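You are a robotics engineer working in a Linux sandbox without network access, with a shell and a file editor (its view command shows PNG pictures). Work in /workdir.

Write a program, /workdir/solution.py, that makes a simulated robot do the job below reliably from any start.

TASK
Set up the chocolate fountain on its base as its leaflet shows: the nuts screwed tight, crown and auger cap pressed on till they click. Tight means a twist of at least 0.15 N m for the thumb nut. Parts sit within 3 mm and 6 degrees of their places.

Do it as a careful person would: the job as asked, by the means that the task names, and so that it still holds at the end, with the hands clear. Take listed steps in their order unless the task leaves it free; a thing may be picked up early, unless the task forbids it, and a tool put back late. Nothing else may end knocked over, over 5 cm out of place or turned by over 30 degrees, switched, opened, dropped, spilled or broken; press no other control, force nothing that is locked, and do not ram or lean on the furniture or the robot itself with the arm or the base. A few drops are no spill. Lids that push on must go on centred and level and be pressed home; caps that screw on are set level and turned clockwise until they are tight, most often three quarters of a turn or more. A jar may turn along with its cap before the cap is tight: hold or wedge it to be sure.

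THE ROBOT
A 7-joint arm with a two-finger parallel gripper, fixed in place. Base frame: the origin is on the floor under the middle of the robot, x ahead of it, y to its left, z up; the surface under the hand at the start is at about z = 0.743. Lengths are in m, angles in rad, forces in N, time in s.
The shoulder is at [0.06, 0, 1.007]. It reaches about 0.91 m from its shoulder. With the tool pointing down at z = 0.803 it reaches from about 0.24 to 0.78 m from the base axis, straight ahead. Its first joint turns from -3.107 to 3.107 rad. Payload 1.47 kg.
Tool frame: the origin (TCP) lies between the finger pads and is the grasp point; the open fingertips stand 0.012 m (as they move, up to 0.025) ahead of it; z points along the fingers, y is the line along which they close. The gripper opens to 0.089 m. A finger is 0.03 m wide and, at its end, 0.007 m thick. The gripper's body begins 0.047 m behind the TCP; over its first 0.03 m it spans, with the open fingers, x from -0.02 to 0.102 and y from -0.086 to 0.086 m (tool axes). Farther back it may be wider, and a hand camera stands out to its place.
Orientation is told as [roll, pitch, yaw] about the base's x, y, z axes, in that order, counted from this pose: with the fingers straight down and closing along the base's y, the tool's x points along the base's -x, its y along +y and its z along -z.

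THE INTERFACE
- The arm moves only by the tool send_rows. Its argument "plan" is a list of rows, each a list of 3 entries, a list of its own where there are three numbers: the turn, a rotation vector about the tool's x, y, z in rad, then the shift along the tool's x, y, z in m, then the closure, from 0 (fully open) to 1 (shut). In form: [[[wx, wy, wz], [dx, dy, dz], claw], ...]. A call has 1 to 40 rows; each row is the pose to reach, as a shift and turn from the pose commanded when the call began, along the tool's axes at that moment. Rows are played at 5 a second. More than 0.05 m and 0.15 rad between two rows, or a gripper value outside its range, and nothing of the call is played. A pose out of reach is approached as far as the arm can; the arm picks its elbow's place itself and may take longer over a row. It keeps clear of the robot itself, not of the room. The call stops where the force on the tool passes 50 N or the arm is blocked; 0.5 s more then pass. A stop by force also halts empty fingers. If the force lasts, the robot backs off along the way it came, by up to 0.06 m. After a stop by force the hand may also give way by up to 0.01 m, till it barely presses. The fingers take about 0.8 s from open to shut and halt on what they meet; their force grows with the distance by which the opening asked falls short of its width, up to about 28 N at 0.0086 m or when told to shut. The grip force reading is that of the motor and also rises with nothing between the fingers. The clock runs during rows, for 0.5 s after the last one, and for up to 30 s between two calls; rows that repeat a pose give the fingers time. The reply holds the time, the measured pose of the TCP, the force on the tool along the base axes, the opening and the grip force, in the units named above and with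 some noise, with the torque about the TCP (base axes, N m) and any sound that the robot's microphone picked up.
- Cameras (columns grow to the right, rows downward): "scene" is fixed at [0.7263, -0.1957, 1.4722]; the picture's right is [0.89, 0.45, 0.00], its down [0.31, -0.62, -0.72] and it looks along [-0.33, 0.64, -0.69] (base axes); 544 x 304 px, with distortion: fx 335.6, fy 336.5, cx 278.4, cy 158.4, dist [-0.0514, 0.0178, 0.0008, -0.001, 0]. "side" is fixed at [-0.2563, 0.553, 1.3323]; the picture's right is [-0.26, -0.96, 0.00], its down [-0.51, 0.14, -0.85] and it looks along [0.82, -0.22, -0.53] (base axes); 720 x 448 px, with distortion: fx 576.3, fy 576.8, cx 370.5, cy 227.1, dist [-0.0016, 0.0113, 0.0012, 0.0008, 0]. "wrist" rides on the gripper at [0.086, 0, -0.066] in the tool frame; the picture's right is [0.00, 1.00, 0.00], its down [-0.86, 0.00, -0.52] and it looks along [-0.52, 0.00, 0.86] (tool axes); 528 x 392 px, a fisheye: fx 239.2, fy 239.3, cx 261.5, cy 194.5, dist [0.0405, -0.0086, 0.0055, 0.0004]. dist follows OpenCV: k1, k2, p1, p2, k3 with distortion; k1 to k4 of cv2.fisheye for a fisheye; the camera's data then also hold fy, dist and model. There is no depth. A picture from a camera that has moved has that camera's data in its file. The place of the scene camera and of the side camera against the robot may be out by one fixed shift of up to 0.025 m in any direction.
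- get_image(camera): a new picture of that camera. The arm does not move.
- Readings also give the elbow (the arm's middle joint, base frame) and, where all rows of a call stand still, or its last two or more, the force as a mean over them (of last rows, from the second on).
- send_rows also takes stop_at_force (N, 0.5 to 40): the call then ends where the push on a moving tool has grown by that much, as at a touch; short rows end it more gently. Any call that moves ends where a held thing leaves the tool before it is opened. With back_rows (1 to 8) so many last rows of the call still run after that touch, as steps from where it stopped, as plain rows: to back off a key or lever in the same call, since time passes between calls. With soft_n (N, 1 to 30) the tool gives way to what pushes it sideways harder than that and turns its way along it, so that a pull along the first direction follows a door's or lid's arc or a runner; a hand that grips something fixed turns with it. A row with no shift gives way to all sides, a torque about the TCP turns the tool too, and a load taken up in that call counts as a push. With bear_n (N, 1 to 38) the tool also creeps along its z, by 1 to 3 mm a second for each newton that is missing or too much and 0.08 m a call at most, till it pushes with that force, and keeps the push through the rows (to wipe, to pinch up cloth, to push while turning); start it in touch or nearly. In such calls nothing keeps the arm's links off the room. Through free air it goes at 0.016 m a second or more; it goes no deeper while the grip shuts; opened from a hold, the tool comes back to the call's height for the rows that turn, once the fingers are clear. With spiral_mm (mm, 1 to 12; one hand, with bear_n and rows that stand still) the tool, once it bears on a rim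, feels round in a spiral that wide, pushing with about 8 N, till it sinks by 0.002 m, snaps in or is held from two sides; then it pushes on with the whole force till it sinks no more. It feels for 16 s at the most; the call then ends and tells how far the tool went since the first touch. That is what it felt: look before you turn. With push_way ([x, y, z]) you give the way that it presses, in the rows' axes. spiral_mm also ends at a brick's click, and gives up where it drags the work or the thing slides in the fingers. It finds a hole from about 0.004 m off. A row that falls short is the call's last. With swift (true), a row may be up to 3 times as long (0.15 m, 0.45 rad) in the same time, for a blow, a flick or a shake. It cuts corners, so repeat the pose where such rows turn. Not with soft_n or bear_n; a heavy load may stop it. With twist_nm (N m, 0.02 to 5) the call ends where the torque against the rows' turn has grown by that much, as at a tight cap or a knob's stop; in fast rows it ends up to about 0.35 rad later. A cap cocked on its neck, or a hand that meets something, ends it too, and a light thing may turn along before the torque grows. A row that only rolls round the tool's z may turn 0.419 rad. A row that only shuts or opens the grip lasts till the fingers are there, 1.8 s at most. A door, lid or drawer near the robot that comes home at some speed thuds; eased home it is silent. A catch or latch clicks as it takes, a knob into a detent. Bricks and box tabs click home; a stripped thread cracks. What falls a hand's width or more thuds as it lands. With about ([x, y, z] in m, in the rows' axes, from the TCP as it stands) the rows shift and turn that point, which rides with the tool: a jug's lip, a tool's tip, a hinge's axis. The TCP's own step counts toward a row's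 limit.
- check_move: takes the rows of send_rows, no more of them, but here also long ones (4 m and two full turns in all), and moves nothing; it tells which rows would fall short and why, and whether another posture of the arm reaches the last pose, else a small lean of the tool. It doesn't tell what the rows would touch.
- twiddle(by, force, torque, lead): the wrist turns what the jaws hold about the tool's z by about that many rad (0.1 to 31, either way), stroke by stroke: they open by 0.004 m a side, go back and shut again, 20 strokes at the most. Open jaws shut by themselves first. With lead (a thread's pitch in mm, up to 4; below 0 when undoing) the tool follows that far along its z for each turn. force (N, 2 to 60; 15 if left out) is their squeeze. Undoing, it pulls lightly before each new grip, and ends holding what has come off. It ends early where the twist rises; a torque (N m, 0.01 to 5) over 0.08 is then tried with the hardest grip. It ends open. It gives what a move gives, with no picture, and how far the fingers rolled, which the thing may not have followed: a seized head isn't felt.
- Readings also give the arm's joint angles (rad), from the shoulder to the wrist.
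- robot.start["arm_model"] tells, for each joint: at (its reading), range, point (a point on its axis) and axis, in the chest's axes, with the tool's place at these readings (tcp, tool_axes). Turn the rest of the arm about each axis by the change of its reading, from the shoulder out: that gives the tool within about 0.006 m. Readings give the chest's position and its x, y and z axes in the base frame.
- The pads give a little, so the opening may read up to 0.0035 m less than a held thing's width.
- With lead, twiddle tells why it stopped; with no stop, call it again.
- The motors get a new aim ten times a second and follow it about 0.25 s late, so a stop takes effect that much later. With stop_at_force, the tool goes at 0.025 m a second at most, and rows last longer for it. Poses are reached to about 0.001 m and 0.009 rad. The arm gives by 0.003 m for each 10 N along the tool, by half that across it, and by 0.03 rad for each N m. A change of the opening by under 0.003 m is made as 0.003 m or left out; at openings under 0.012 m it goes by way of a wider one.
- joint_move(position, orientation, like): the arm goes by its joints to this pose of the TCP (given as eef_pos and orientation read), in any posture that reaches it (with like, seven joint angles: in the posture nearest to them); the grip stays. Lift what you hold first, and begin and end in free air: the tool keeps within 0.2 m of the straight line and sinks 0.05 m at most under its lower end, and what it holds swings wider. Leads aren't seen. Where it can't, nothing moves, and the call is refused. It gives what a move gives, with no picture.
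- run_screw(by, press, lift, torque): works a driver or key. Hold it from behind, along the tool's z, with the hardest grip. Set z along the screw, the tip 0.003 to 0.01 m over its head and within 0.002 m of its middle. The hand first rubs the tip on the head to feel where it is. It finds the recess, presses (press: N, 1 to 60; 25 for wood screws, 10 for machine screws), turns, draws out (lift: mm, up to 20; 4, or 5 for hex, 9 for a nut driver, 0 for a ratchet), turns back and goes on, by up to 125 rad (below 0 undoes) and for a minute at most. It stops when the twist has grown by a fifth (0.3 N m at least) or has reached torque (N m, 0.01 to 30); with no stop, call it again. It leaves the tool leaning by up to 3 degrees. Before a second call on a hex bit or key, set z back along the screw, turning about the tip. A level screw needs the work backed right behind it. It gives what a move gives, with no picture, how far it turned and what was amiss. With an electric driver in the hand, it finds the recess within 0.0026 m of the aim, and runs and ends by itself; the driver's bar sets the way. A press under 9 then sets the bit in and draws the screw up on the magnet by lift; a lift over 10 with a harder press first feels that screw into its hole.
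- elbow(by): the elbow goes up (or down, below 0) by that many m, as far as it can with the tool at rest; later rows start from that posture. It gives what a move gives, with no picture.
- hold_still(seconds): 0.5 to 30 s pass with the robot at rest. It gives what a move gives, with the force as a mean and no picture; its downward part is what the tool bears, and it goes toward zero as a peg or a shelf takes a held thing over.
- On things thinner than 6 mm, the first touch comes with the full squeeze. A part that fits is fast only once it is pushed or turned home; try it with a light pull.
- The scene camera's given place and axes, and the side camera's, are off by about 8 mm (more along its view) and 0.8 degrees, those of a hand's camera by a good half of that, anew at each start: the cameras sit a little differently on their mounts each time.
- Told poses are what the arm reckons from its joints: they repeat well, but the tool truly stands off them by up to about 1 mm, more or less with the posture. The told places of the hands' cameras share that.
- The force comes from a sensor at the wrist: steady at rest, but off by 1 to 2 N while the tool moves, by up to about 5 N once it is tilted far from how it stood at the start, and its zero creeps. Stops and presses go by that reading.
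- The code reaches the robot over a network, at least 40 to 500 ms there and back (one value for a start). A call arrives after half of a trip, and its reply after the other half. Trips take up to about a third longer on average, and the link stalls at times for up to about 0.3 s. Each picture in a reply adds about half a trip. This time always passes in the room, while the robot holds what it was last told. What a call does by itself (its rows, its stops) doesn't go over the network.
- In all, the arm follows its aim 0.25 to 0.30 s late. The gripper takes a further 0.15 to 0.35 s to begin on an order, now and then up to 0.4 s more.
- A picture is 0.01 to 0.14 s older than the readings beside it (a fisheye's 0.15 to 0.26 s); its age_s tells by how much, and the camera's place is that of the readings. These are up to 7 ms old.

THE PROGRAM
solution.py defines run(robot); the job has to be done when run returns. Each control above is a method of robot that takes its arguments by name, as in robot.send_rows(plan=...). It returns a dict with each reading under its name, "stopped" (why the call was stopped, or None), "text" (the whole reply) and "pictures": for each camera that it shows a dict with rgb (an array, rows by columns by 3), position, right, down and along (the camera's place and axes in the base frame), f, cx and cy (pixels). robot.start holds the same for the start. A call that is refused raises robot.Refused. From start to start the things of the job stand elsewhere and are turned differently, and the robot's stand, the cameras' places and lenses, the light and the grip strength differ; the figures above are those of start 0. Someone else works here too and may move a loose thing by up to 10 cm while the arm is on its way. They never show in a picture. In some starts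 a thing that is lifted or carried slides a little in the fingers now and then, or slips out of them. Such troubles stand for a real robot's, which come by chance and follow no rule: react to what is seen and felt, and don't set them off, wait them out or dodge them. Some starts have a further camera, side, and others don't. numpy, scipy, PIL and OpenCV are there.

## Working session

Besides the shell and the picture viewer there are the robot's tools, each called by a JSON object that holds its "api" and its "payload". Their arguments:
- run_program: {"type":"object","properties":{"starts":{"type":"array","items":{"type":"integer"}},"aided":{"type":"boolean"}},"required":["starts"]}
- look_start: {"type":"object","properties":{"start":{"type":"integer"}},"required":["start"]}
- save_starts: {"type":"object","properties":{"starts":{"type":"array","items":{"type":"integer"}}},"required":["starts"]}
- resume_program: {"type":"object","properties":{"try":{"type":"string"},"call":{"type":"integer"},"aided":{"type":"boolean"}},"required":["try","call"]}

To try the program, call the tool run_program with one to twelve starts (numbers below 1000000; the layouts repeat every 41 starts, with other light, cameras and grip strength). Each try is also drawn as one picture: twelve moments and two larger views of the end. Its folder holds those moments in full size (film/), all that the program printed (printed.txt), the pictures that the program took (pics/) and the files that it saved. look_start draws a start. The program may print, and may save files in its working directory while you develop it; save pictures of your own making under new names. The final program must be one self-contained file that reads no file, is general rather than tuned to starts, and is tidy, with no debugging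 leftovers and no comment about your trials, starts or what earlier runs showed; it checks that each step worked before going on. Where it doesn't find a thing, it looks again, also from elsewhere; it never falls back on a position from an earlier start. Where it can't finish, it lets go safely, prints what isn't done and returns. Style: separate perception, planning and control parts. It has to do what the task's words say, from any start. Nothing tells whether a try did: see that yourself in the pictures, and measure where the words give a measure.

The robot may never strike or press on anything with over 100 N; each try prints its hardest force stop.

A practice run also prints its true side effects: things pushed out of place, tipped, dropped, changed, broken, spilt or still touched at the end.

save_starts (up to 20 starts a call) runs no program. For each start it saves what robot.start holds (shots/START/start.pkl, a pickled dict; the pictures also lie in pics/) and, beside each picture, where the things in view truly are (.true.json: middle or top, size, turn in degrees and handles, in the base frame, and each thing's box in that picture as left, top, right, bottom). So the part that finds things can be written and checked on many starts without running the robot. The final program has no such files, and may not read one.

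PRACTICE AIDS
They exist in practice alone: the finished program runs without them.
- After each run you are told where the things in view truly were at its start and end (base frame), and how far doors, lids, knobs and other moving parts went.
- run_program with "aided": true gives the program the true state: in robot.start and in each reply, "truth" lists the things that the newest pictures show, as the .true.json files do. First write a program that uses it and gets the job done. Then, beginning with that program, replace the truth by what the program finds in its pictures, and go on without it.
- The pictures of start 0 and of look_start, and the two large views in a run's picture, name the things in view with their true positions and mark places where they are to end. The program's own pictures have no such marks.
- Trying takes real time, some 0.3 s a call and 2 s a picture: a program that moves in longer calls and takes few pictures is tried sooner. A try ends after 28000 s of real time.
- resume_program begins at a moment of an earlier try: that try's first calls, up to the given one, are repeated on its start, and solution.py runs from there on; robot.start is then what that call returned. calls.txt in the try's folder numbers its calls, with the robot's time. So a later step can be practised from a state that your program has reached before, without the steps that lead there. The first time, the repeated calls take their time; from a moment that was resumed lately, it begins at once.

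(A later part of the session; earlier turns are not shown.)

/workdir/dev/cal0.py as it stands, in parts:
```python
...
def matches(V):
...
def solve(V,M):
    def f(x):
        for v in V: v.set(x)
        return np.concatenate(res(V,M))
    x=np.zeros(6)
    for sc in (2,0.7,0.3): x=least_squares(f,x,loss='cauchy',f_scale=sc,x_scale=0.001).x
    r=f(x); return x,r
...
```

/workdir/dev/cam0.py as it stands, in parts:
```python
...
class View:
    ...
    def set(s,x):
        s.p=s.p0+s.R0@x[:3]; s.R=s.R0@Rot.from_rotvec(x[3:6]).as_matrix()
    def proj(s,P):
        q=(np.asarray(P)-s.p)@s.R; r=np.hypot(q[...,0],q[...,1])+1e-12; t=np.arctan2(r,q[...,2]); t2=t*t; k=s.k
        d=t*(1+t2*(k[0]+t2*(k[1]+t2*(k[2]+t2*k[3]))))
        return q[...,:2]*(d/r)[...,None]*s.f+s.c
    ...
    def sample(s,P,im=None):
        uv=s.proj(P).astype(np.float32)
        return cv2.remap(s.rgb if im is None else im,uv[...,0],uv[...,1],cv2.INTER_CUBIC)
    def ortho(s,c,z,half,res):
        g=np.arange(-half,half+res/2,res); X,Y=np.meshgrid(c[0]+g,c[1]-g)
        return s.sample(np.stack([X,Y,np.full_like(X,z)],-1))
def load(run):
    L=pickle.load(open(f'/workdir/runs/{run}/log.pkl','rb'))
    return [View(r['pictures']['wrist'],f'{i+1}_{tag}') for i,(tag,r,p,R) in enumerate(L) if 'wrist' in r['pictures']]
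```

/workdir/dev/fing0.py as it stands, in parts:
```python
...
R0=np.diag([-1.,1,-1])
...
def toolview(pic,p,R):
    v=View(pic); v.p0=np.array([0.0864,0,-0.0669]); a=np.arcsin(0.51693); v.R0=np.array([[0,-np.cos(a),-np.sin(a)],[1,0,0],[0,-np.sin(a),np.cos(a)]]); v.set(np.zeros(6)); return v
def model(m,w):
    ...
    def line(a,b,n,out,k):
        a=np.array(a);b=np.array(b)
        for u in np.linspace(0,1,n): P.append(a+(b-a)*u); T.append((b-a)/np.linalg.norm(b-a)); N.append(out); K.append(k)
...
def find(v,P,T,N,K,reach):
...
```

```bash
cd /workdir; cat > dev/circ0.py <<'E'
from fing0 import *
np.set_printoptions(suppress=True,linewidth=200)
PC=np.array([0.0864,0,-0.0669]); _a=np.arcsin(0.51693); RC=np.array([[0,-np.cos(_a),-np.sin(_a)],[1,0,0],[0,-np.sin(_a),np.cos(_a)]])
def free(uv):
    x,y=uv[...,0],uv[...,1]
    return (np.hypot(x-261,y-194)<255)&(y>4)&(y<350)&(x>4)&(x<523)&~((y>232)&((x<188)|(x>343)))
def edges(v,P,T,reach,thr=2.5,gam=1.5):
    uv=v.proj(P); t=v.proj(P+1e-4*T)-uv; t/=np.linalg.norm(t,axis=1)[:,None]; n=np.c_[t[:,1],-t[:,0]]
    s=np.arange(-reach-2,reach+2.01,0.25); im=(255*(v.rgb/255.)**gam).astype(np.float32); pr=0
    for k in (-1.5,-0.75,0,0.75,1.5):
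        q=(uv[:,None]+s[None,:,None]*n[:,None]+k*t[:,None]).astype(np.float32)
        pr=pr+cv2.remap(im,q[...,0],q[...,1],cv2.INTER_CUBIC)/5
    g=np.linalg.norm(gaussian_filter1d(pr,2.5,axis=1,order=1)*4,axis=2)/1.7
    h=g.copy(); h[:,:8]=-99; h[:,-8:]=-99
    i=h.argmax(1); r=np.arange(len(P)); a,b,c=g[r,i-1],g[r,i],g[r,i+1]
    off=s[i]+0.25*np.clip(0.5*(a-c)/(a-2*b+c-1e-9),-1,1)
    return uv+off[:,None]*n,n,(b>thr)&(b>=a)&(b>=c)&free(uv)
def ring(r,z,n=120):
    a=np.arange(n)*2*np.pi/n
    return np.c_[r*np.cos(a),r*np.sin(a),np.full(n,z)],np.c_[-np.sin(a),np.cos(a),0*a]
def polar(v,c,z,r0,r1,n=360,res=0.0001):
    a=np.arange(n)*2*np.pi/n; r=np.arange(r0,r1,res)
    return v.sample(np.stack([c[0]+r[:,None]*np.cos(a),c[1]+r[:,None]*np.sin(a),np.full((len(r),n),z)],-1))
def draw(v,P,s=3,box=None,im=None,col=(0,255,0)):
    if im is None: im=cv2.resize(v.rgb[...,::-1],None,fx=s,fy=s,interpolation=cv2.INTER_CUBIC)
    for u in (v.proj(P) if P.shape[1]==3 else P): cv2.circle(im,tuple(np.int32(((u+.5)*s-.5)*16)),14,col,-1,cv2.LINE_AA,4)
    return im
E
cat > dev/t1.py <<'E'
from circ0 import *
import cal0
for run,b in [('006_start0',[0.536,0.45]),('006_start4',[0.55,-0.107]),('006_start18',[0.537,0.322])]:
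    L=pickle.load(open(f'/workdir/runs/{run}/log.pkl','rb'))[:19]
    V=load(run)[:19]
    Vt=load(run)[:19]
    for v,l in zip(Vt,L):
        r=l[1].get('after'); 
        if r: R=Rot.from_euler('xyz',r['orientation']).as_matrix()@R0; v.p0=np.array(r['eef_pos'])+R@PC; v.R0=R@RC
    M=cal0.matches(V)
    x,r=cal0.solve(V,M); print(run,np.round(x*1000,2),np.median(abs(r)))
    xt,r=cal0.solve(Vt,M); print('  tcp',np.round(xt*1000,2),np.median(abs(r)))
    if run.endswith('t0'):
        x[:3]=[-0.0013,0,0.0005]
        for v in V: v.set(x)
        ims=[]
        for i in (2,7):
            im=draw(V[i],np.r_[ring(0.094,0.84)[0],ring(0.068,0.815)[0]]+[b[0],b[1],0],2); ims.append(im)
        cv2.imwrite('/workdir/tmp/a.png',np.hstack(ims))
E
cd dev; python3 t1.py
```

```text
006_start0 [-1.24 -0.34  1.56 -0.24 -4.68 -9.49] 0.43108023651752825
  tcp [-1.25 -0.56  1.97  0.08 -4.92 -9.55] 0.4472105848479263
006_start4 [-0.2   4.23  3.96  0.24  3.52  0.04] 0.4695475000158418
  tcp [0.09 3.44 5.13 0.02 0.55 3.72] 0.47664122666441566
006_start18 [  4.35   4.19   0.97 -19.34  -3.82  -1.6 ] 0.5169293750713326
  tcp [  4.11   3.68   1.94 -19.32  -3.61  -0.86] 0.5911616099804307
```

View /workdir/tmp/a.png

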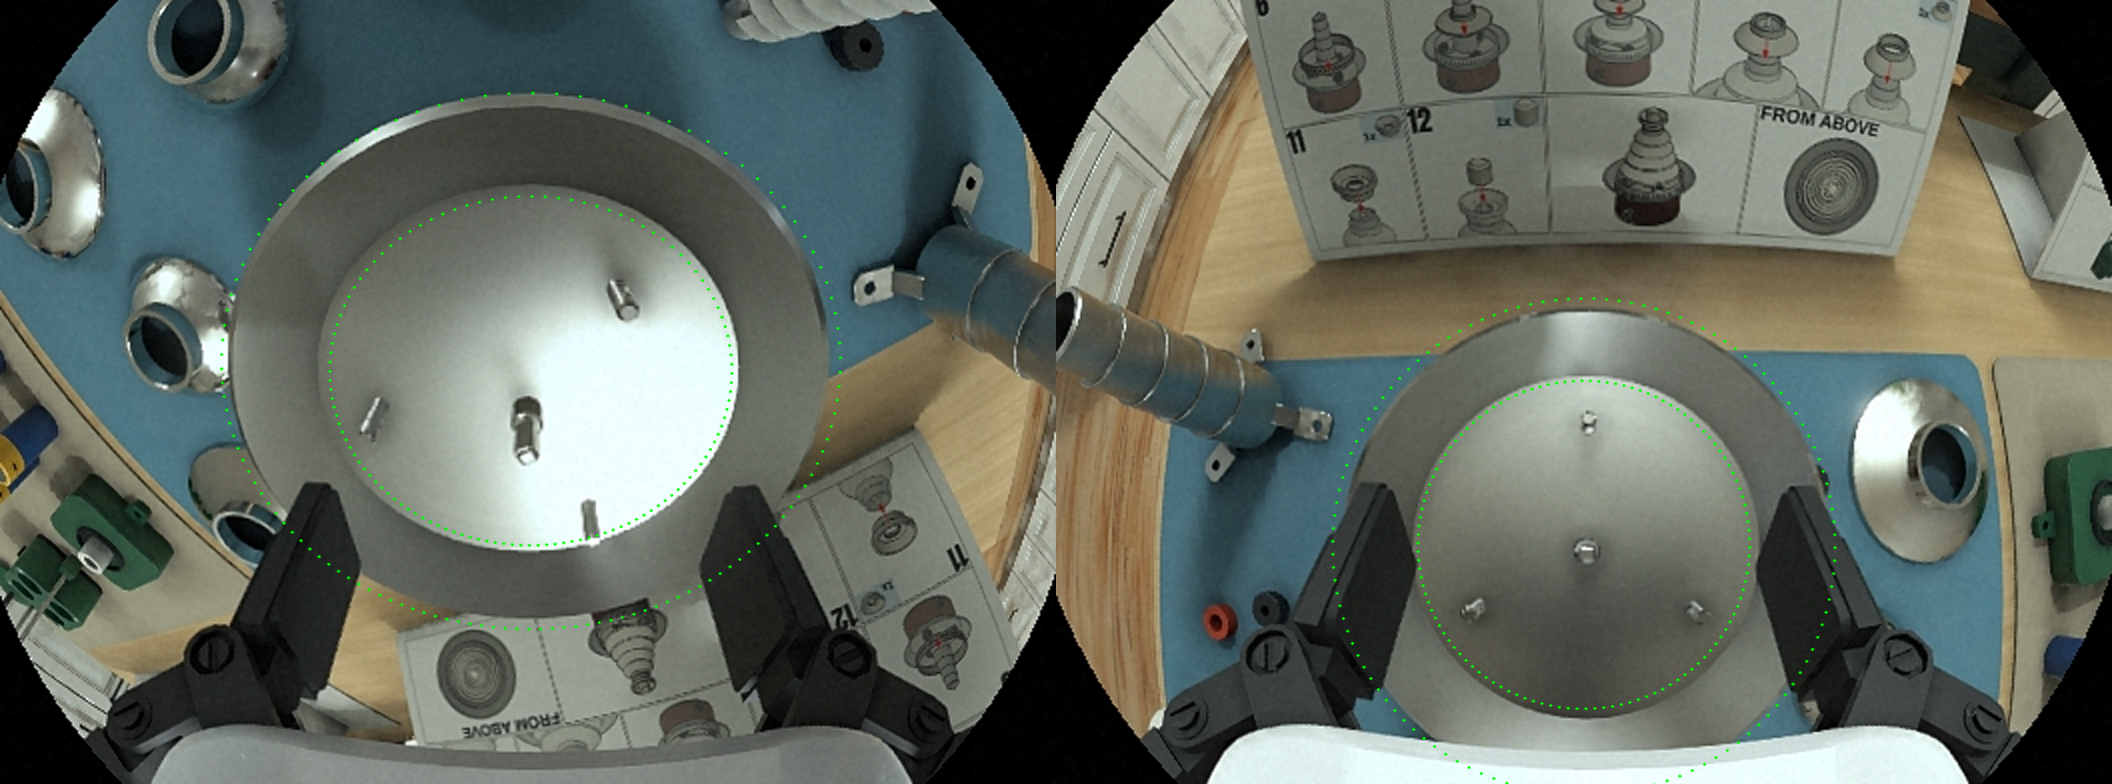

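```bash
cd /workdir; cat > dev/t1.py <<'E'
from circ0 import *
import cal0
for run,b,x in [('006_start0',[0.536,0.45],[-1.24,-0.34,1.56,-0.24,-4.68,-9.49]),('006_start4',[0.55,-0.107],[-0.2,4.23,3.96,0.24,3.52,0.04]),('006_start18',[0.537,0.322],[4.35,4.19,0.97,-19.34,-3.82,-1.6])]:
  L=pickle.load(open(f'/workdir/runs/{run}/log.pkl','rb'))[1:19]
  for mode in ('cam','tcp'):
    V=load(run)[1:19]
    if mode=='tcp':
      for v,l in zip(V,L):
        r=l[1].get('after'); R=Rot.from_euler('xyz',r['orientation']).as_matrix()@R0; v.p0=np.array(r['eef_pos'])+R@PC; v.R0=R@RC
    q=np.r_[np.array(x)/1000,b,0.071,0.815]
    def pts(q): P,T=ring(q[8],q[9]); return P+[q[6],q[7],0],T
    for reach in (7,5,3,2,2):
        for v in V: v.set(q)
        obs=[edges(v,*pts(q),reach) for v in V]
        def f(q):
            o=[]
            for v,(e,n,ok) in zip(V,obs):
                v.set(q); o.append(((v.proj(pts(q)[0])-e)*n).sum(1)[ok])
            return np.concatenate(o)
        q=least_squares(f,q,loss='cauchy',f_scale=reach/6,x_scale=1e-3).x
    print(run,mode,np.round(q*1000,2),np.median(abs(f(q))))
    D=[]
    for v,(e,n,ok) in zip(V,obs):
        g=lambda d:((v.proj(pts(q)[0]+d)-e)*n).sum(1)[ok]
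        d=least_squares(g,np.zeros(3),loss='cauchy',f_scale=.3,x_scale=1e-3).x; D.append(np.r_[d*1000,np.median(abs(g(d)))])
    D=np.array(D); print(np.round(D.T,2)); print(D.std(0))
    if mode=='cam': np.save(f'/workdir/tmp/q_{run}.npy',q)
E
cd dev; python3 t1.py
```

```text
006_start0 cam [ -1.37   0.08   1.39   1.    -4.73  -9.4  536.17 448.82  70.8  815.17] 0.19310414720466196
[[-0.03  0.04 -0.15 -0.1  -0.11 -0.07 -0.11  0.03 -0.16  0.06 -0.05  0.21  0.16  0.02  0.27  0.22 -0.03 -0.07]
 [ 0.21  0.11 -0.11  0.14 -0.15 -0.23 -0.09  0.11 -0.31 -0.08 -0.1  -0.13  0.03 -0.13  0.22  0.06  0.23 -0.01]
 [ 0.06  0.05 -0.06 -0.11  0.08  0.11  0.23  0.32 -0.19 -0.25  0.06  0.04  0.3   0.02  0.04  0.06 -0.22 -0.32]
 [ 0.11  0.09  0.1   0.1   0.12  0.12  0.08  0.12  0.1   0.11  0.13  0.15  0.17  0.15  0.1   0.17  0.14  0.11]]
[0.12694995 0.15524359 0.17360254 0.02606836]
006_start0 tcp [ -1.53  -0.47   2.11   0.57  -4.42  -8.39 536.55 449.1   70.81 814.26] 0.1638085387746251
[[ 0.    0.09  0.   -0.03  0.02  0.01 -0.14 -0.11 -0.04 -0.   -0.09  0.19  0.17 -0.04  0.22  0.06 -0.17 -0.07]
 [ 0.07  0.12  0.08  0.03  0.13 -0.17  0.31 -0.17 -0.38 -0.09 -0.03  0.01  0.01 -0.15 -0.03 -0.16  0.16 -0.16]
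 [ 0.08 -0.14 -0.08 -0.03  0.12  0.06  0.2   0.41 -0.14  0.   -0.12 -0.02  0.01  0.1  -0.14  0.19 -0.04 -0.23]
 [ 0.11  0.09  0.12  0.1   0.11  0.12  0.08  0.12  0.09  0.11  0.13  0.16  0.18  0.15  0.1   0.16  0.14  0.11]]
[0.10672939 0.15775771 0.15004344 0.02665644]
006_start4 cam [  -0.73    4.13    3.97   -0.54    4.      2.17  549.89 -106.89   70.73  815.65] 0.1668031301724115
[[ 0.   -0.1  -0.09  0.01  0.02  0.02  0.04 -0.14 -0.21 -0.    0.03  0.21  0.06 -0.03  0.11 -0.13 -0.01  0.  ]
 [ 0.16  0.29  0.08  0.05  0.04  0.05  0.05 -0.17 -0.14 -0.07  0.09 -0.24  0.01 -0.05  0.11  0.13 -0.19  0.03]
 [ 0.18 -0.02  0.22  0.15  0.13  0.13  0.13  0.18  0.08 -0.28 -0.23  0.1  -0.16 -0.34  0.04 -0.64 -0.19 -0.07]
 [ 0.09  0.08  0.09  0.1   0.11  0.09  0.09  0.1   0.1   0.12  0.09  0.13  0.13  0.16  0.13  0.1   0.11  0.13]]
[0.09398996 0.1302253  0.2249697  0.02123312]
006_start4 tcp [  -0.84    3.77    4.2    -0.47    4.78    0.4   549.63 -107.15   70.83  815.1 ] 0.1880024618418975
[[ 0.14  0.12  0.08 -0.03 -0.01 -0.02  0.01  0.04 -0.01 -0.08  0.1   0.26  0.09 -0.15 -0.07  0.11 -0.05 -0.15]
 [ 0.17 -0.14  0.4   0.14  0.13  0.13  0.14 -0.27 -0.1   0.03 -0.21 -0.31 -0.05  0.13 -0.02  0.52 -0.16 -0.07]
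 [-0.11 -0.04  0.35  0.12  0.11  0.11  0.1   0.1   0.09 -0.2  -0.13  0.11 -0.23 -0.22 -0.16 -0.27 -0.05 -0.26]
 [ 0.1   0.09  0.11  0.11  0.12  0.12  0.11  0.13  0.13  0.11  0.1   0.11  0.15  0.16  0.14  0.1   0.12  0.14]]
[0.10370272 0.21262269 0.17103842 0.01902728]
006_start18 cam [  3.46   3.73   1.24 -19.46  -0.68  -0.48 536.6  322.53  70.89 816.37] 0.16920744065270854
[[-0.07 -0.05 -0.1   0.05  0.01 -0.01  0.24 -0.14  0.02 -0.02  0.01 -0.03 -0.07  0.1  -0.05 -0.18  0.16 -0.18]
 [ 0.28  0.11 -0.08 -0.38  0.03 -0.22  0.88 -0.19 -0.04  0.04 -0.12 -0.02 -0.09 -0.    0.19  0.36  0.01  0.03]
 [ 0.22  0.51 -0.2  -0.05 -0.18 -0.23  0.4   0.39 -0.07 -0.06 -0.16  0.2   0.17 -0.28 -0.29 -0.14  0.3  -0.22]
 [ 0.1   0.13  0.11  0.15  0.1   0.07  0.09  0.08  0.09  0.1   0.08  0.09  0.1   0.14  0.12  0.1   0.1   0.09]]
[0.10520464 0.26371625 0.25300038 0.01992187]
006_start18 tcp [  3.78   3.18   2.08 -20.18  -2.21  -0.87 536.55 322.85  70.83 815.63] 0.18142758463063807
[[-0.12 -0.    0.07  0.1   0.03  0.06  0.23 -0.14 -0.05  0.11  0.01 -0.03  0.06 -0.22 -0.13 -0.01  0.04 -0.06]
 [ 0.25  0.25 -0.15 -0.12 -0.13 -0.02  0.54 -0.14  0.16  0.25  0.07 -0.16 -0.32  0.06  0.14  0.14 -0.05  0.06]
 [ 0.24  0.47  0.03 -0.01 -0.15  0.    0.38  0.25  0.04  0.15  0.04 -0.09  0.02 -0.22 -0.42  0.14 -0.03 -0.19]
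 [ 0.08  0.11  0.14  0.14  0.09  0.08  0.09  0.08  0.09  0.09  0.09  0.12  0.12  0.16  0.12  0.09  0.1   0.09]]
[0.10423422 0.20030398 0.21090133 0.02306627]
```

```bash
cd /workdir; cat > dev/t1.py <<'E'
from circ0 import *
GAM[0]=1.5
S=[]
for run,ws,x in [('006_start0',[.0668,.0448,.022,.0888],[-1.45,-0.2,1.75,0.8,-4.6,-8.9]),('006_start4',[.0667,.0449,.0221,.0888],[-0.78,3.95,4.1,-0.5,4.4,1.3]),('006_start18',[.0669,.0441,.022,.0889],[3.6,3.45,1.65,-19.8,-1.4,-0.7])]:
    L=pickle.load(open(f'/workdir/runs/{run}/log.pkl','rb'))
    S.append(([(toolview(l[1]['pictures']['wrist'],0,0),w) for l,w in zip(L[17:],[.0888]*2+ws)],np.array(x)/1000))
m=m0.copy(); m[5]=0.022; m[6]=-0.048; bias=np.zeros(3)
for reach in (6,4,3,2,2):
    obs=[]
    for k,(views,x) in enumerate(S):
        for v,w in views:
            v.set(x); P,T,N,K=model(m,w); obs.append((k,v,w,K)+find(v,P,T,N,K,reach))
    def f(q):
        return np.concatenate([(((v.proj(model(q[:8],w)[0])-e)*n).sum(1)+q[8+k]*(K<4))[ok] for k,v,w,K,e,n,ok in obs]+[(q[:8]-m0)/0.003*.3,q[8:]])
    q=least_squares(f,np.r_[m,bias],loss='cauchy',f_scale=reach/5,x_scale=[1e-3]*8+[.3]*3).x; m=q[:8]; bias=q[8:]
print(np.round(m*1000,2),bias,np.median(abs(f(q))))
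for views,x in S:
    y,obs,r=fit(views,m,np.r_[x,0],(4,2,2)); print(np.round(y*1000,2),np.round((y[:6]-x)*1000,2),np.median(abs(r)))
    v=views[0][0]; v.set(y); u=v.R.T@(np.array([0,0,0.025])-v.p); v.set(x); print('  tip off',np.round((v.p+v.R@u-[0,0,0.025])*1000,2))
E
cd dev; python3 t1.py
```

```text
[ 14.66   1.62  16.23   6.79   1.7   20.83 -46.06   0.05] [-0.00813201 -0.05348432 -0.0288073 ] 0.16919987315651241
[ -1.21  -0.69   1.74  -3.72  -7.44  -8.24 -20.66] [ 0.24 -0.49 -0.01 -4.52 -2.84  0.66] 0.10119117469261148
  tip off [-0.01  0.12  0.14]
[ -1.08   4.17   3.97   1.93   6.62  -0.77 -65.53] [-0.3   0.22 -0.13  2.43  2.22 -2.07] 0.09723056507454232
  tip off [-0.1  -0.01  0.03]
[  3.84   3.6    1.77 -18.59  -3.57   0.32  -4.22] [ 0.24  0.15  0.12  1.21 -2.17  1.02] 0.09651946500688763
  tip off [ 0.07  0.04 -0.12]
```

```bash
cd /workdir
cat > dev/t2.py <<'E'
from circ0 import *
from scipy.ndimage import maximum_filter
x=np.load('/workdir/tmp/q_006_start0.npy')[:6]
V=load('005_start0')[5:]+load('006_start0')[:19]+load('004_start0')
for v in V:
    v.set(x); im=cv2.GaussianBlur((v.rgb/255.).astype(np.float32)**0.8,(0,0),0.5)
    v.gx=cv2.Sobel(im,cv2.CV_32F,1,0)/8; v.gy=cv2.Sobel(im,cv2.CV_32F,0,1)/8
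def score(Vs,c,r,z,n=48):
    a=np.arange(n)*2*np.pi/n; r=np.asarray(r).ravel()[:,None]; z=np.asarray(z).ravel()[:,None]; c=np.asarray(c).reshape(-1,2)
    P=np.stack(np.broadcast_arrays(c[:,:1]+r*np.cos(a),c[:,1:]+r*np.sin(a),z+0*a),-1); T=np.c_[-np.sin(a),np.cos(a),0*a]; S=0;W=0
    for v in Vs:
        uv=v.proj(P); t=v.proj(P+1e-4*T)-uv; t/=np.linalg.norm(t,axis=-1,keepdims=True); u=uv.astype(np.float32)
        gx=cv2.remap(v.gx,u[...,0],u[...,1],cv2.INTER_LINEAR); gy=cv2.remap(v.gy,u[...,0],u[...,1],cv2.INTER_LINEAR)
        g=np.linalg.norm(gx*t[...,1:]-gy*t[...,:1],axis=-1)-np.linalg.norm(gx*t[...,:1]+gy*t[...,1:],axis=-1)
        w=1/np.linalg.norm(v.p-P.mean((0,1)))**3
        S=S+w*(np.tanh(g/0.12)*free(uv)).mean(1); W+=w
    return S/W
if __name__=='__main__':
  ims=[]
  for name,c,r0,z0,rmax,zr in [('seal',(.325,.567),.011,.753,.016,(.738,.762)),('nut',(.369,.546),.011,.759,.016,(.738,.766)),('cap',(.316,.31),.013,.771,.018,(.738,.778)),('crown',(.369,.379),.028,.765,.034,(.738,.775)),('t4',(.435,.287),.0205,.77,.04,(.738,.778)),('t3',(.584,.27),.023,.77,.048,(.738,.778)),('t2',(.508,.165),.0255,.77,.056,(.738,.778)),('t1',(.712,.314),.028,.77,.066,(.738,.778)),('screen',(.258,.471),.0695,.767,.076,(.738,.778)),('tower',(.427,.649),.0175,.901,.035,(.74,.91)),('auger',(.38,.497),.004,.905,.018,(.86,.912)),('base',(.5362,.4488),.0708,.815,.1,(.805,.85))]:
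    c=np.array(c); C=np.r_[c,z0]
    Vs=sorted([v for v in V if free(v.proj(C))],key=lambda v:np.linalg.norm(v.p-C))[:8]
    best=None
    g=np.arange(-.0025,.0026,.00025); G=np.stack(np.meshgrid(g,g,np.arange(-.003,.0031,.0005)),-1).reshape(-1,3)
    s=score(Vs,c+G[:,:2],r0+G[:,2],z0+0*G[:,0]); c=c+G[s.argmax(),:2]
    r=np.arange(.001,rmax,.00025); z=np.arange(zr[1],zr[0],-.0005); R,Z=np.meshgrid(r,z)
    S=np.concatenate([score(Vs,c,a,b) for a,b in zip(np.array_split(R.ravel(),8),np.array_split(Z.ravel(),8))]).reshape(R.shape)
    pk=np.argwhere((S==maximum_filter(S,(9,7)))&(S>0.12)); pk=sorted(pk,key=lambda p:-S[tuple(p)])[:12]
    print(name,np.round(c,4),[(round(R[tuple(p)]*1000,1),round((Z[tuple(p)]-(.743 if name!='base' else .815))*1000,1),round(S[tuple(p)],2)) for p in pk])
E
cd dev; python3 t2.py | sed 's/np.float64//g; s/(\([-0-9.]*\))/\1/g'
```

```text
seal [0.325  0.5665] [(5.2, 9.5, 0.85), (11.0, 10.0, 0.66), (11.8, 1.5, 0.38), (8.2, 5.5, 0.34), (8.0, 13.5, 0.32), (3.3, -1.0, 0.25), (3.8, 18.5, 0.19), (7.2, -5.0, 0.18)]
nut [0.3692 0.5448] [(2.8, 16.0, 0.73), (10.5, 16.0, 0.43), (11.8, 8.5, 0.27), (3.0, 20.5, 0.26), (3.3, 10.5, 0.26), (6.0, -1.5, 0.19), (11.0, -1.5, 0.18), (6.2, 13.0, 0.17), (6.2, 19.0, 0.15), (3.0, 5.0, 0.12)]
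cap [0.3152 0.308 ] [(12.5, 28.0, 0.31), (14.2, 25.5, 0.28), (12.2, 1.0, 0.17), (12.5, 7.0, 0.16), (17.2, 21.0, 0.15), (9.8, -1.5, 0.14)]
crown [0.369  0.3785] [(9.8, 11.0, 0.89), (28.0, 22.0, 0.66), (26.0, 25.0, 0.44), (25.0, 22.5, 0.44), (18.0, 12.0, 0.43), (23.0, 27.5, 0.29), (15.0, 4.0, 0.27), (22.3, 4.5, 0.19), (18.8, -3.0, 0.17), (23.2, 0.5, 0.15), (24.0, -3.5, 0.14), (25.0, 3.0, 0.14)]
t4 [0.4348 0.2865] [(17.5, 27.0, 0.71), (21.0, 27.5, 0.56), (18.5, 14.5, 0.41), (15.2, 19.5, 0.37), (20.8, 17.0, 0.32), (21.8, 20.0, 0.31), (33.2, 5.0, 0.18), (31.0, 2.0, 0.18), (30.0, -1.5, 0.18), (35.0, 0.0, 0.17), (31.2, 8.0, 0.16), (29.5, 10.5, 0.14)]
t3 [0.5832 0.2698] [(19.8, 26.5, 0.6), (23.2, 27.5, 0.47), (21.0, 14.0, 0.4), (20.0, 15.5, 0.38), (17.2, 19.0, 0.36), (15.8, 21.0, 0.31), (24.5, 19.5, 0.27), (39.8, -2.0, 0.22), (39.2, 1.0, 0.21), (2.0, 0.0, 0.17), (36.3, 6.0, 0.17), (3.8, 6.5, 0.15)]
t2 [0.508 0.164] [(22.0, 26.0, 0.73), (25.5, 27.0, 0.5), (22.5, 14.5, 0.44), (17.8, 20.5, 0.34), (26.3, 18.5, 0.31), (49.0, -1.5, 0.25), (29.2, 21.5, 0.22), (51.0, 4.0, 0.22), (44.3, 5.0, 0.17), (41.8, 8.5, 0.15), (44.3, 11.0, 0.14), (29.0, 9.5, 0.14)]
t1 [0.7125 0.3132] [(24.5, 26.5, 0.68), (59.8, 3.5, 0.53), (27.8, 26.5, 0.53), (26.0, 13.0, 0.52), (22.3, 17.5, 0.5), (24.5, 14.5, 0.49), (20.5, 19.0, 0.46), (26.0, 23.5, 0.43), (28.8, 23.5, 0.34), (61.5, 1.0, 0.34), (12.5, 26.0, 0.25), (62.5, 17.0, 0.24)]
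screen [0.2582 0.4705] [(66.5, 24.0, 0.57), (69.5, 24.5, 0.51), (66.5, 0.5, 0.33), (71.0, -4.5, 0.21), (68.2, 14.5, 0.21), (67.8, 33.0, 0.2), (69.5, 3.5, 0.2), (58.2, 33.5, 0.16), (74.0, 1.0, 0.15), (75.2, -5.0, 0.14)]
tower [0.4295 0.6488] [(5.5, 157.5, 0.22), (8.5, 159.0, 0.21), (22.3, 158.0, 0.19), (7.5, 167.0, 0.16), (17.5, 167.0, 0.14), (15.5, 160.0, 0.13), (5.0, 166.0, 0.13), (4.5, 150.5, 0.13), (3.5, 151.0, 0.13)]
auger [0.3802 0.4965] [(2.5, 161.5, 0.41), (13.0, 143.5, 0.41), (12.8, 130.0, 0.37), (3.5, 155.0, 0.23), (2.5, 146.5, 0.21), (4.2, 149.0, 0.19), (2.0, 142.0, 0.18), (2.0, 167.0, 0.17), (9.0, 161.0, 0.16), (7.2, 167.5, 0.16), (16.8, 124.5, 0.13), (4.8, 137.0, 0.12)]
base [0.5364 0.4488] [(70.8, 0.5, 0.48), (93.5, 19.5, 0.37), (4.8, -0.5, 0.34), (90.5, 21.5, 0.34), (1.0, 3.0, 0.2), (1.8, 21.5, 0.2), (5.0, 12.0, 0.2), (1.8, 9.0, 0.17), (2.8, -3.0, 0.16), (2.0, 17.0, 0.15), (3.0, 10.0, 0.13)]
```

```bash
cd /workdir; cat > dev/t3.py <<'E'
from t2 import *
def side(v,c,zr,half,res,step=0.01):
    d=np.r_[c,0]-v.p; d[2]=0; d/=np.linalg.norm(d); u=np.array([d[1],-d[0],0])
    g=np.arange(-half,half,res); z=np.arange(zr[1],zr[0],-res)
    P=np.r_[c,0]+g[None,:,None]*u+z[:,None,None]*np.array([0,0,1.])
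    im=v.sample(P)[...,::-1].copy()
    for zz in np.arange(0,zr[1]-zr[2],step):
        y=int((zr[1]-zr[2]-zz)/res); cv2.line(im,(0,y),(12,y),(0,255,255),1); cv2.putText(im,'%d'%round(zz*1000),(14,y+4),0,0.35,(0,255,255),1)
    for gg in np.arange(-0.1,0.1,step/2):
        x=int((gg+half)/res); cv2.line(im,(x,len(z)-8),(x,len(z)),(0,255,255) if abs(gg)>1e-6 else (0,0,255),1)
    cv2.putText(im,'%d'%np.degrees(np.arctan2(v.p[2]-np.mean(zr[:2]),np.linalg.norm(v.p[:2]-c))),(2,12),0,0.45,(0,255,255),1)
    return im
def low(c,z,n,dmax=0.25):
    C=np.r_[c,z]; Vs=[v for v in V if free(v.proj(C)) and np.linalg.norm(v.p-C)<dmax]
    return sorted(Vs,key=lambda v:np.linalg.norm(v.p-C)**2/np.linalg.norm(v.p[:2]-c))[:n]
if __name__=='__main__':
    c=np.array([.427,.649]); Vs=[v for v in V if v.tag.split('_')[0] in('13','15','16','17','18') and 'tower' in v.tag]
    g=np.arange(-.008,.0081,.0005); G=np.stack(np.meshgrid(g,g,np.arange(-.004,.003,.0005)),-1).reshape(-1,3)
    s=score(Vs,c+G[:,:2],.0175+G[:,2],.901+0*G[:,0]); c=c+G[s.argmax(),:2]; print(c,G[s.argmax()],s.max())
    r=np.arange(.01,.022,.00025); print([(round(a*1000,2),round(b,2)) for a,b in zip(r,score(Vs,c,r,.901+0*r)) if b>.3])
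    A=[side(v,c,(.735,.915,.743),.062,.0002) for v in low(c,.82,2,.3)]+[side(v,np.array([.3802,.4965]),(.735,.915,.743),.02,.0002) for v in low([.38,.4965],.82,3)]
    b=np.array([.5363,.4488])
    B=[side(v,b,(.805,.85,.8152),.012,.0001,.005) for v in low(b,.82,3)]+[side(v,np.array([.3692,.5448]),(.735,.78,.743),.015,.0001,.005) for v in low([.369,.545],.75,2)]+[side(v,np.array([.3692,.3785]),(.735,.78,.743),.032,.00015,.005) for v in low([.369,.3785],.75,1)]
    B=[cv2.copyMakeBorder(i,0,460-i.shape[0],0,0,0) for i in B]
    A=np.hstack(A);B=np.hstack(B); W=max(A.shape[1],B.shape[1])
    cv2.imwrite('/workdir/tmp/a.png',np.vstack([cv2.copyMakeBorder(i,0,0,0,W-i.shape[1],0) for i in (A,B)]))
E
cd dev; python3 t3.py | sed 's/np.float64//g; s/(\([-0-9.]*\))/\1/g'
```

```text
[0.435  0.6505] [0.008  0.0015 0.    ] 0.3770400084208237
[(13.5, 0.3), (13.75, 0.31), (14.0, 0.3), (16.5, 0.3), (16.75, 0.31), (17.0, 0.33), (17.25, 0.36), (17.5, 0.38), (17.75, 0.36), (18.0, 0.32)]
```

View /workdir/tmp/a.png

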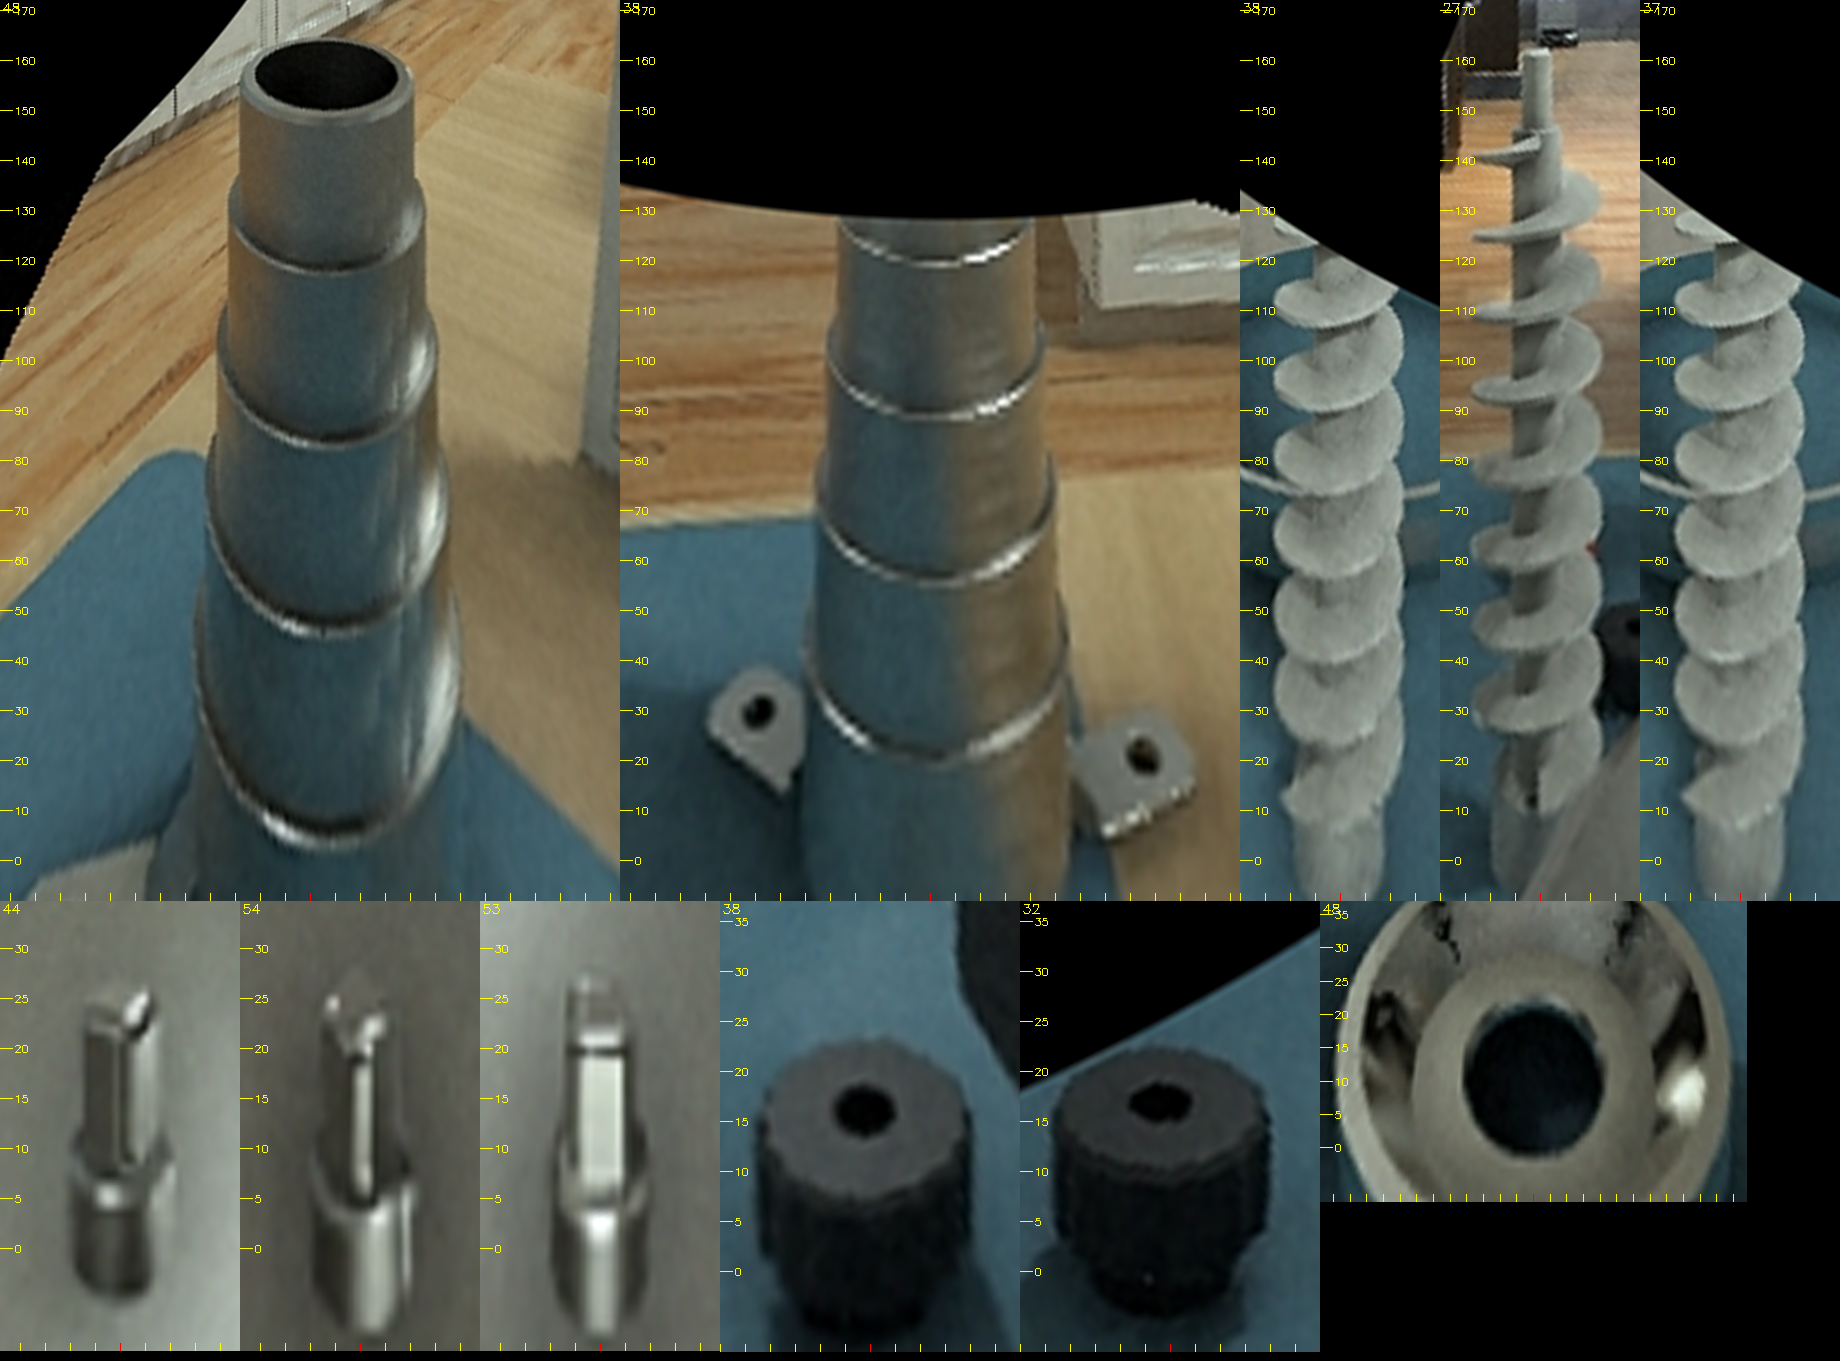

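```bash
cd /workdir
cat > dev/t4.py <<'E'
from t3 import *
b=np.array([.5363,.4488])
Vs=[v for v in V if 'base' in v.tag and np.linalg.norm(v.p[:2]-b)<0.12 and v.p[2]<1.03]
best=[]
for R in np.arange(.047,.056,.0005):
    a=np.radians(np.arange(0,120,.5)); s=0
    for k in range(3):
        c=b+R*np.c_[np.cos(a+k*2*np.pi/3),np.sin(a+k*2*np.pi/3)]
        s=s+score(Vs,c,.0025+0*a,.8152+0*a,16)+score(Vs,c,.0025+0*a,.8152+.014+0*a,16)
    best.append((round(s.max(),3),round(R,4),np.degrees(a[s.argmax()])))
print(sorted(best)[-3:]); _,R,a=max(best); a=np.radians(a)
B=[]
for k in range(3):
    c=b+R*np.array([np.cos(a+k*2*np.pi/3),np.sin(a+k*2*np.pi/3)]); B+=[side(v,c,(.805,.84,.8152),.008,.0001,.005) for v in low(c,.82,2)]
c=np.array([.4365,.650])
Vs=[v for v in V if v.tag.split('_')[0] in('13','15','16','17','18') and 'tower' in v.tag]
g=np.arange(-.004,.0041,.00025); G=np.stack(np.meshgrid(g,g),-1).reshape(-1,2)
s=score(Vs,c+G,.01725+0*G[:,0],.901+0*G[:,0])+score(Vs,c+G,.0142+0*G[:,0],.901+0*G[:,0]); c=c+G[s.argmax()]; print(c,s.max())
O=[v.ortho(c,.745,.07,.0003)[...,::-1].copy() for v in V if v.tag in('17_fountain_tower','18_fountain_tower','19_fountain_auger')]
for o in O:
    for r in (.05,.06): cv2.circle(o,(233,233),int(r/.0003),(0,255,0),1)
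vb=[v for v in V if 'base' in v.tag][7]
O.append(vb.ortho(b,.8152+.024,.007,.00003)[...,::-1])
O=np.hstack([o[:466,:466] for o in O]); B=np.hstack(B)
v=[v for v in V if v.tag=='27_shaft_seal'][0]
cv2.imwrite('/workdir/tmp/a.png',np.vstack([O,cv2.copyMakeBorder(B,0,0,0,O.shape[1]-B.shape[1],0)]))
V4=load('006_start4'); x4=np.load('/workdir/tmp/q_006_start4.npy')[:6]; V4[0].set(x4)
o=V4[0].ortho([.5,-.1],.743,.4,.001)[...,::-1].copy()
for k in range(0,801,100): cv2.line(o,(k,0),(k,800),(0,255,255),1); cv2.line(o,(0,k),(800,k),(0,255,255),1)
cv2.imwrite('/workdir/tmp/b.png',o)
E
cd dev; python3 t4.py | sed 's/np.float64//g; s/(\([-0-9.]*\))/\1/g'
```

```text
[(0.265, 0.05, 44.0), (0.341, 0.048, 43.5), (0.349, 0.0495, 42.5)]
[0.43825 0.64875] 1.330725700680976
```

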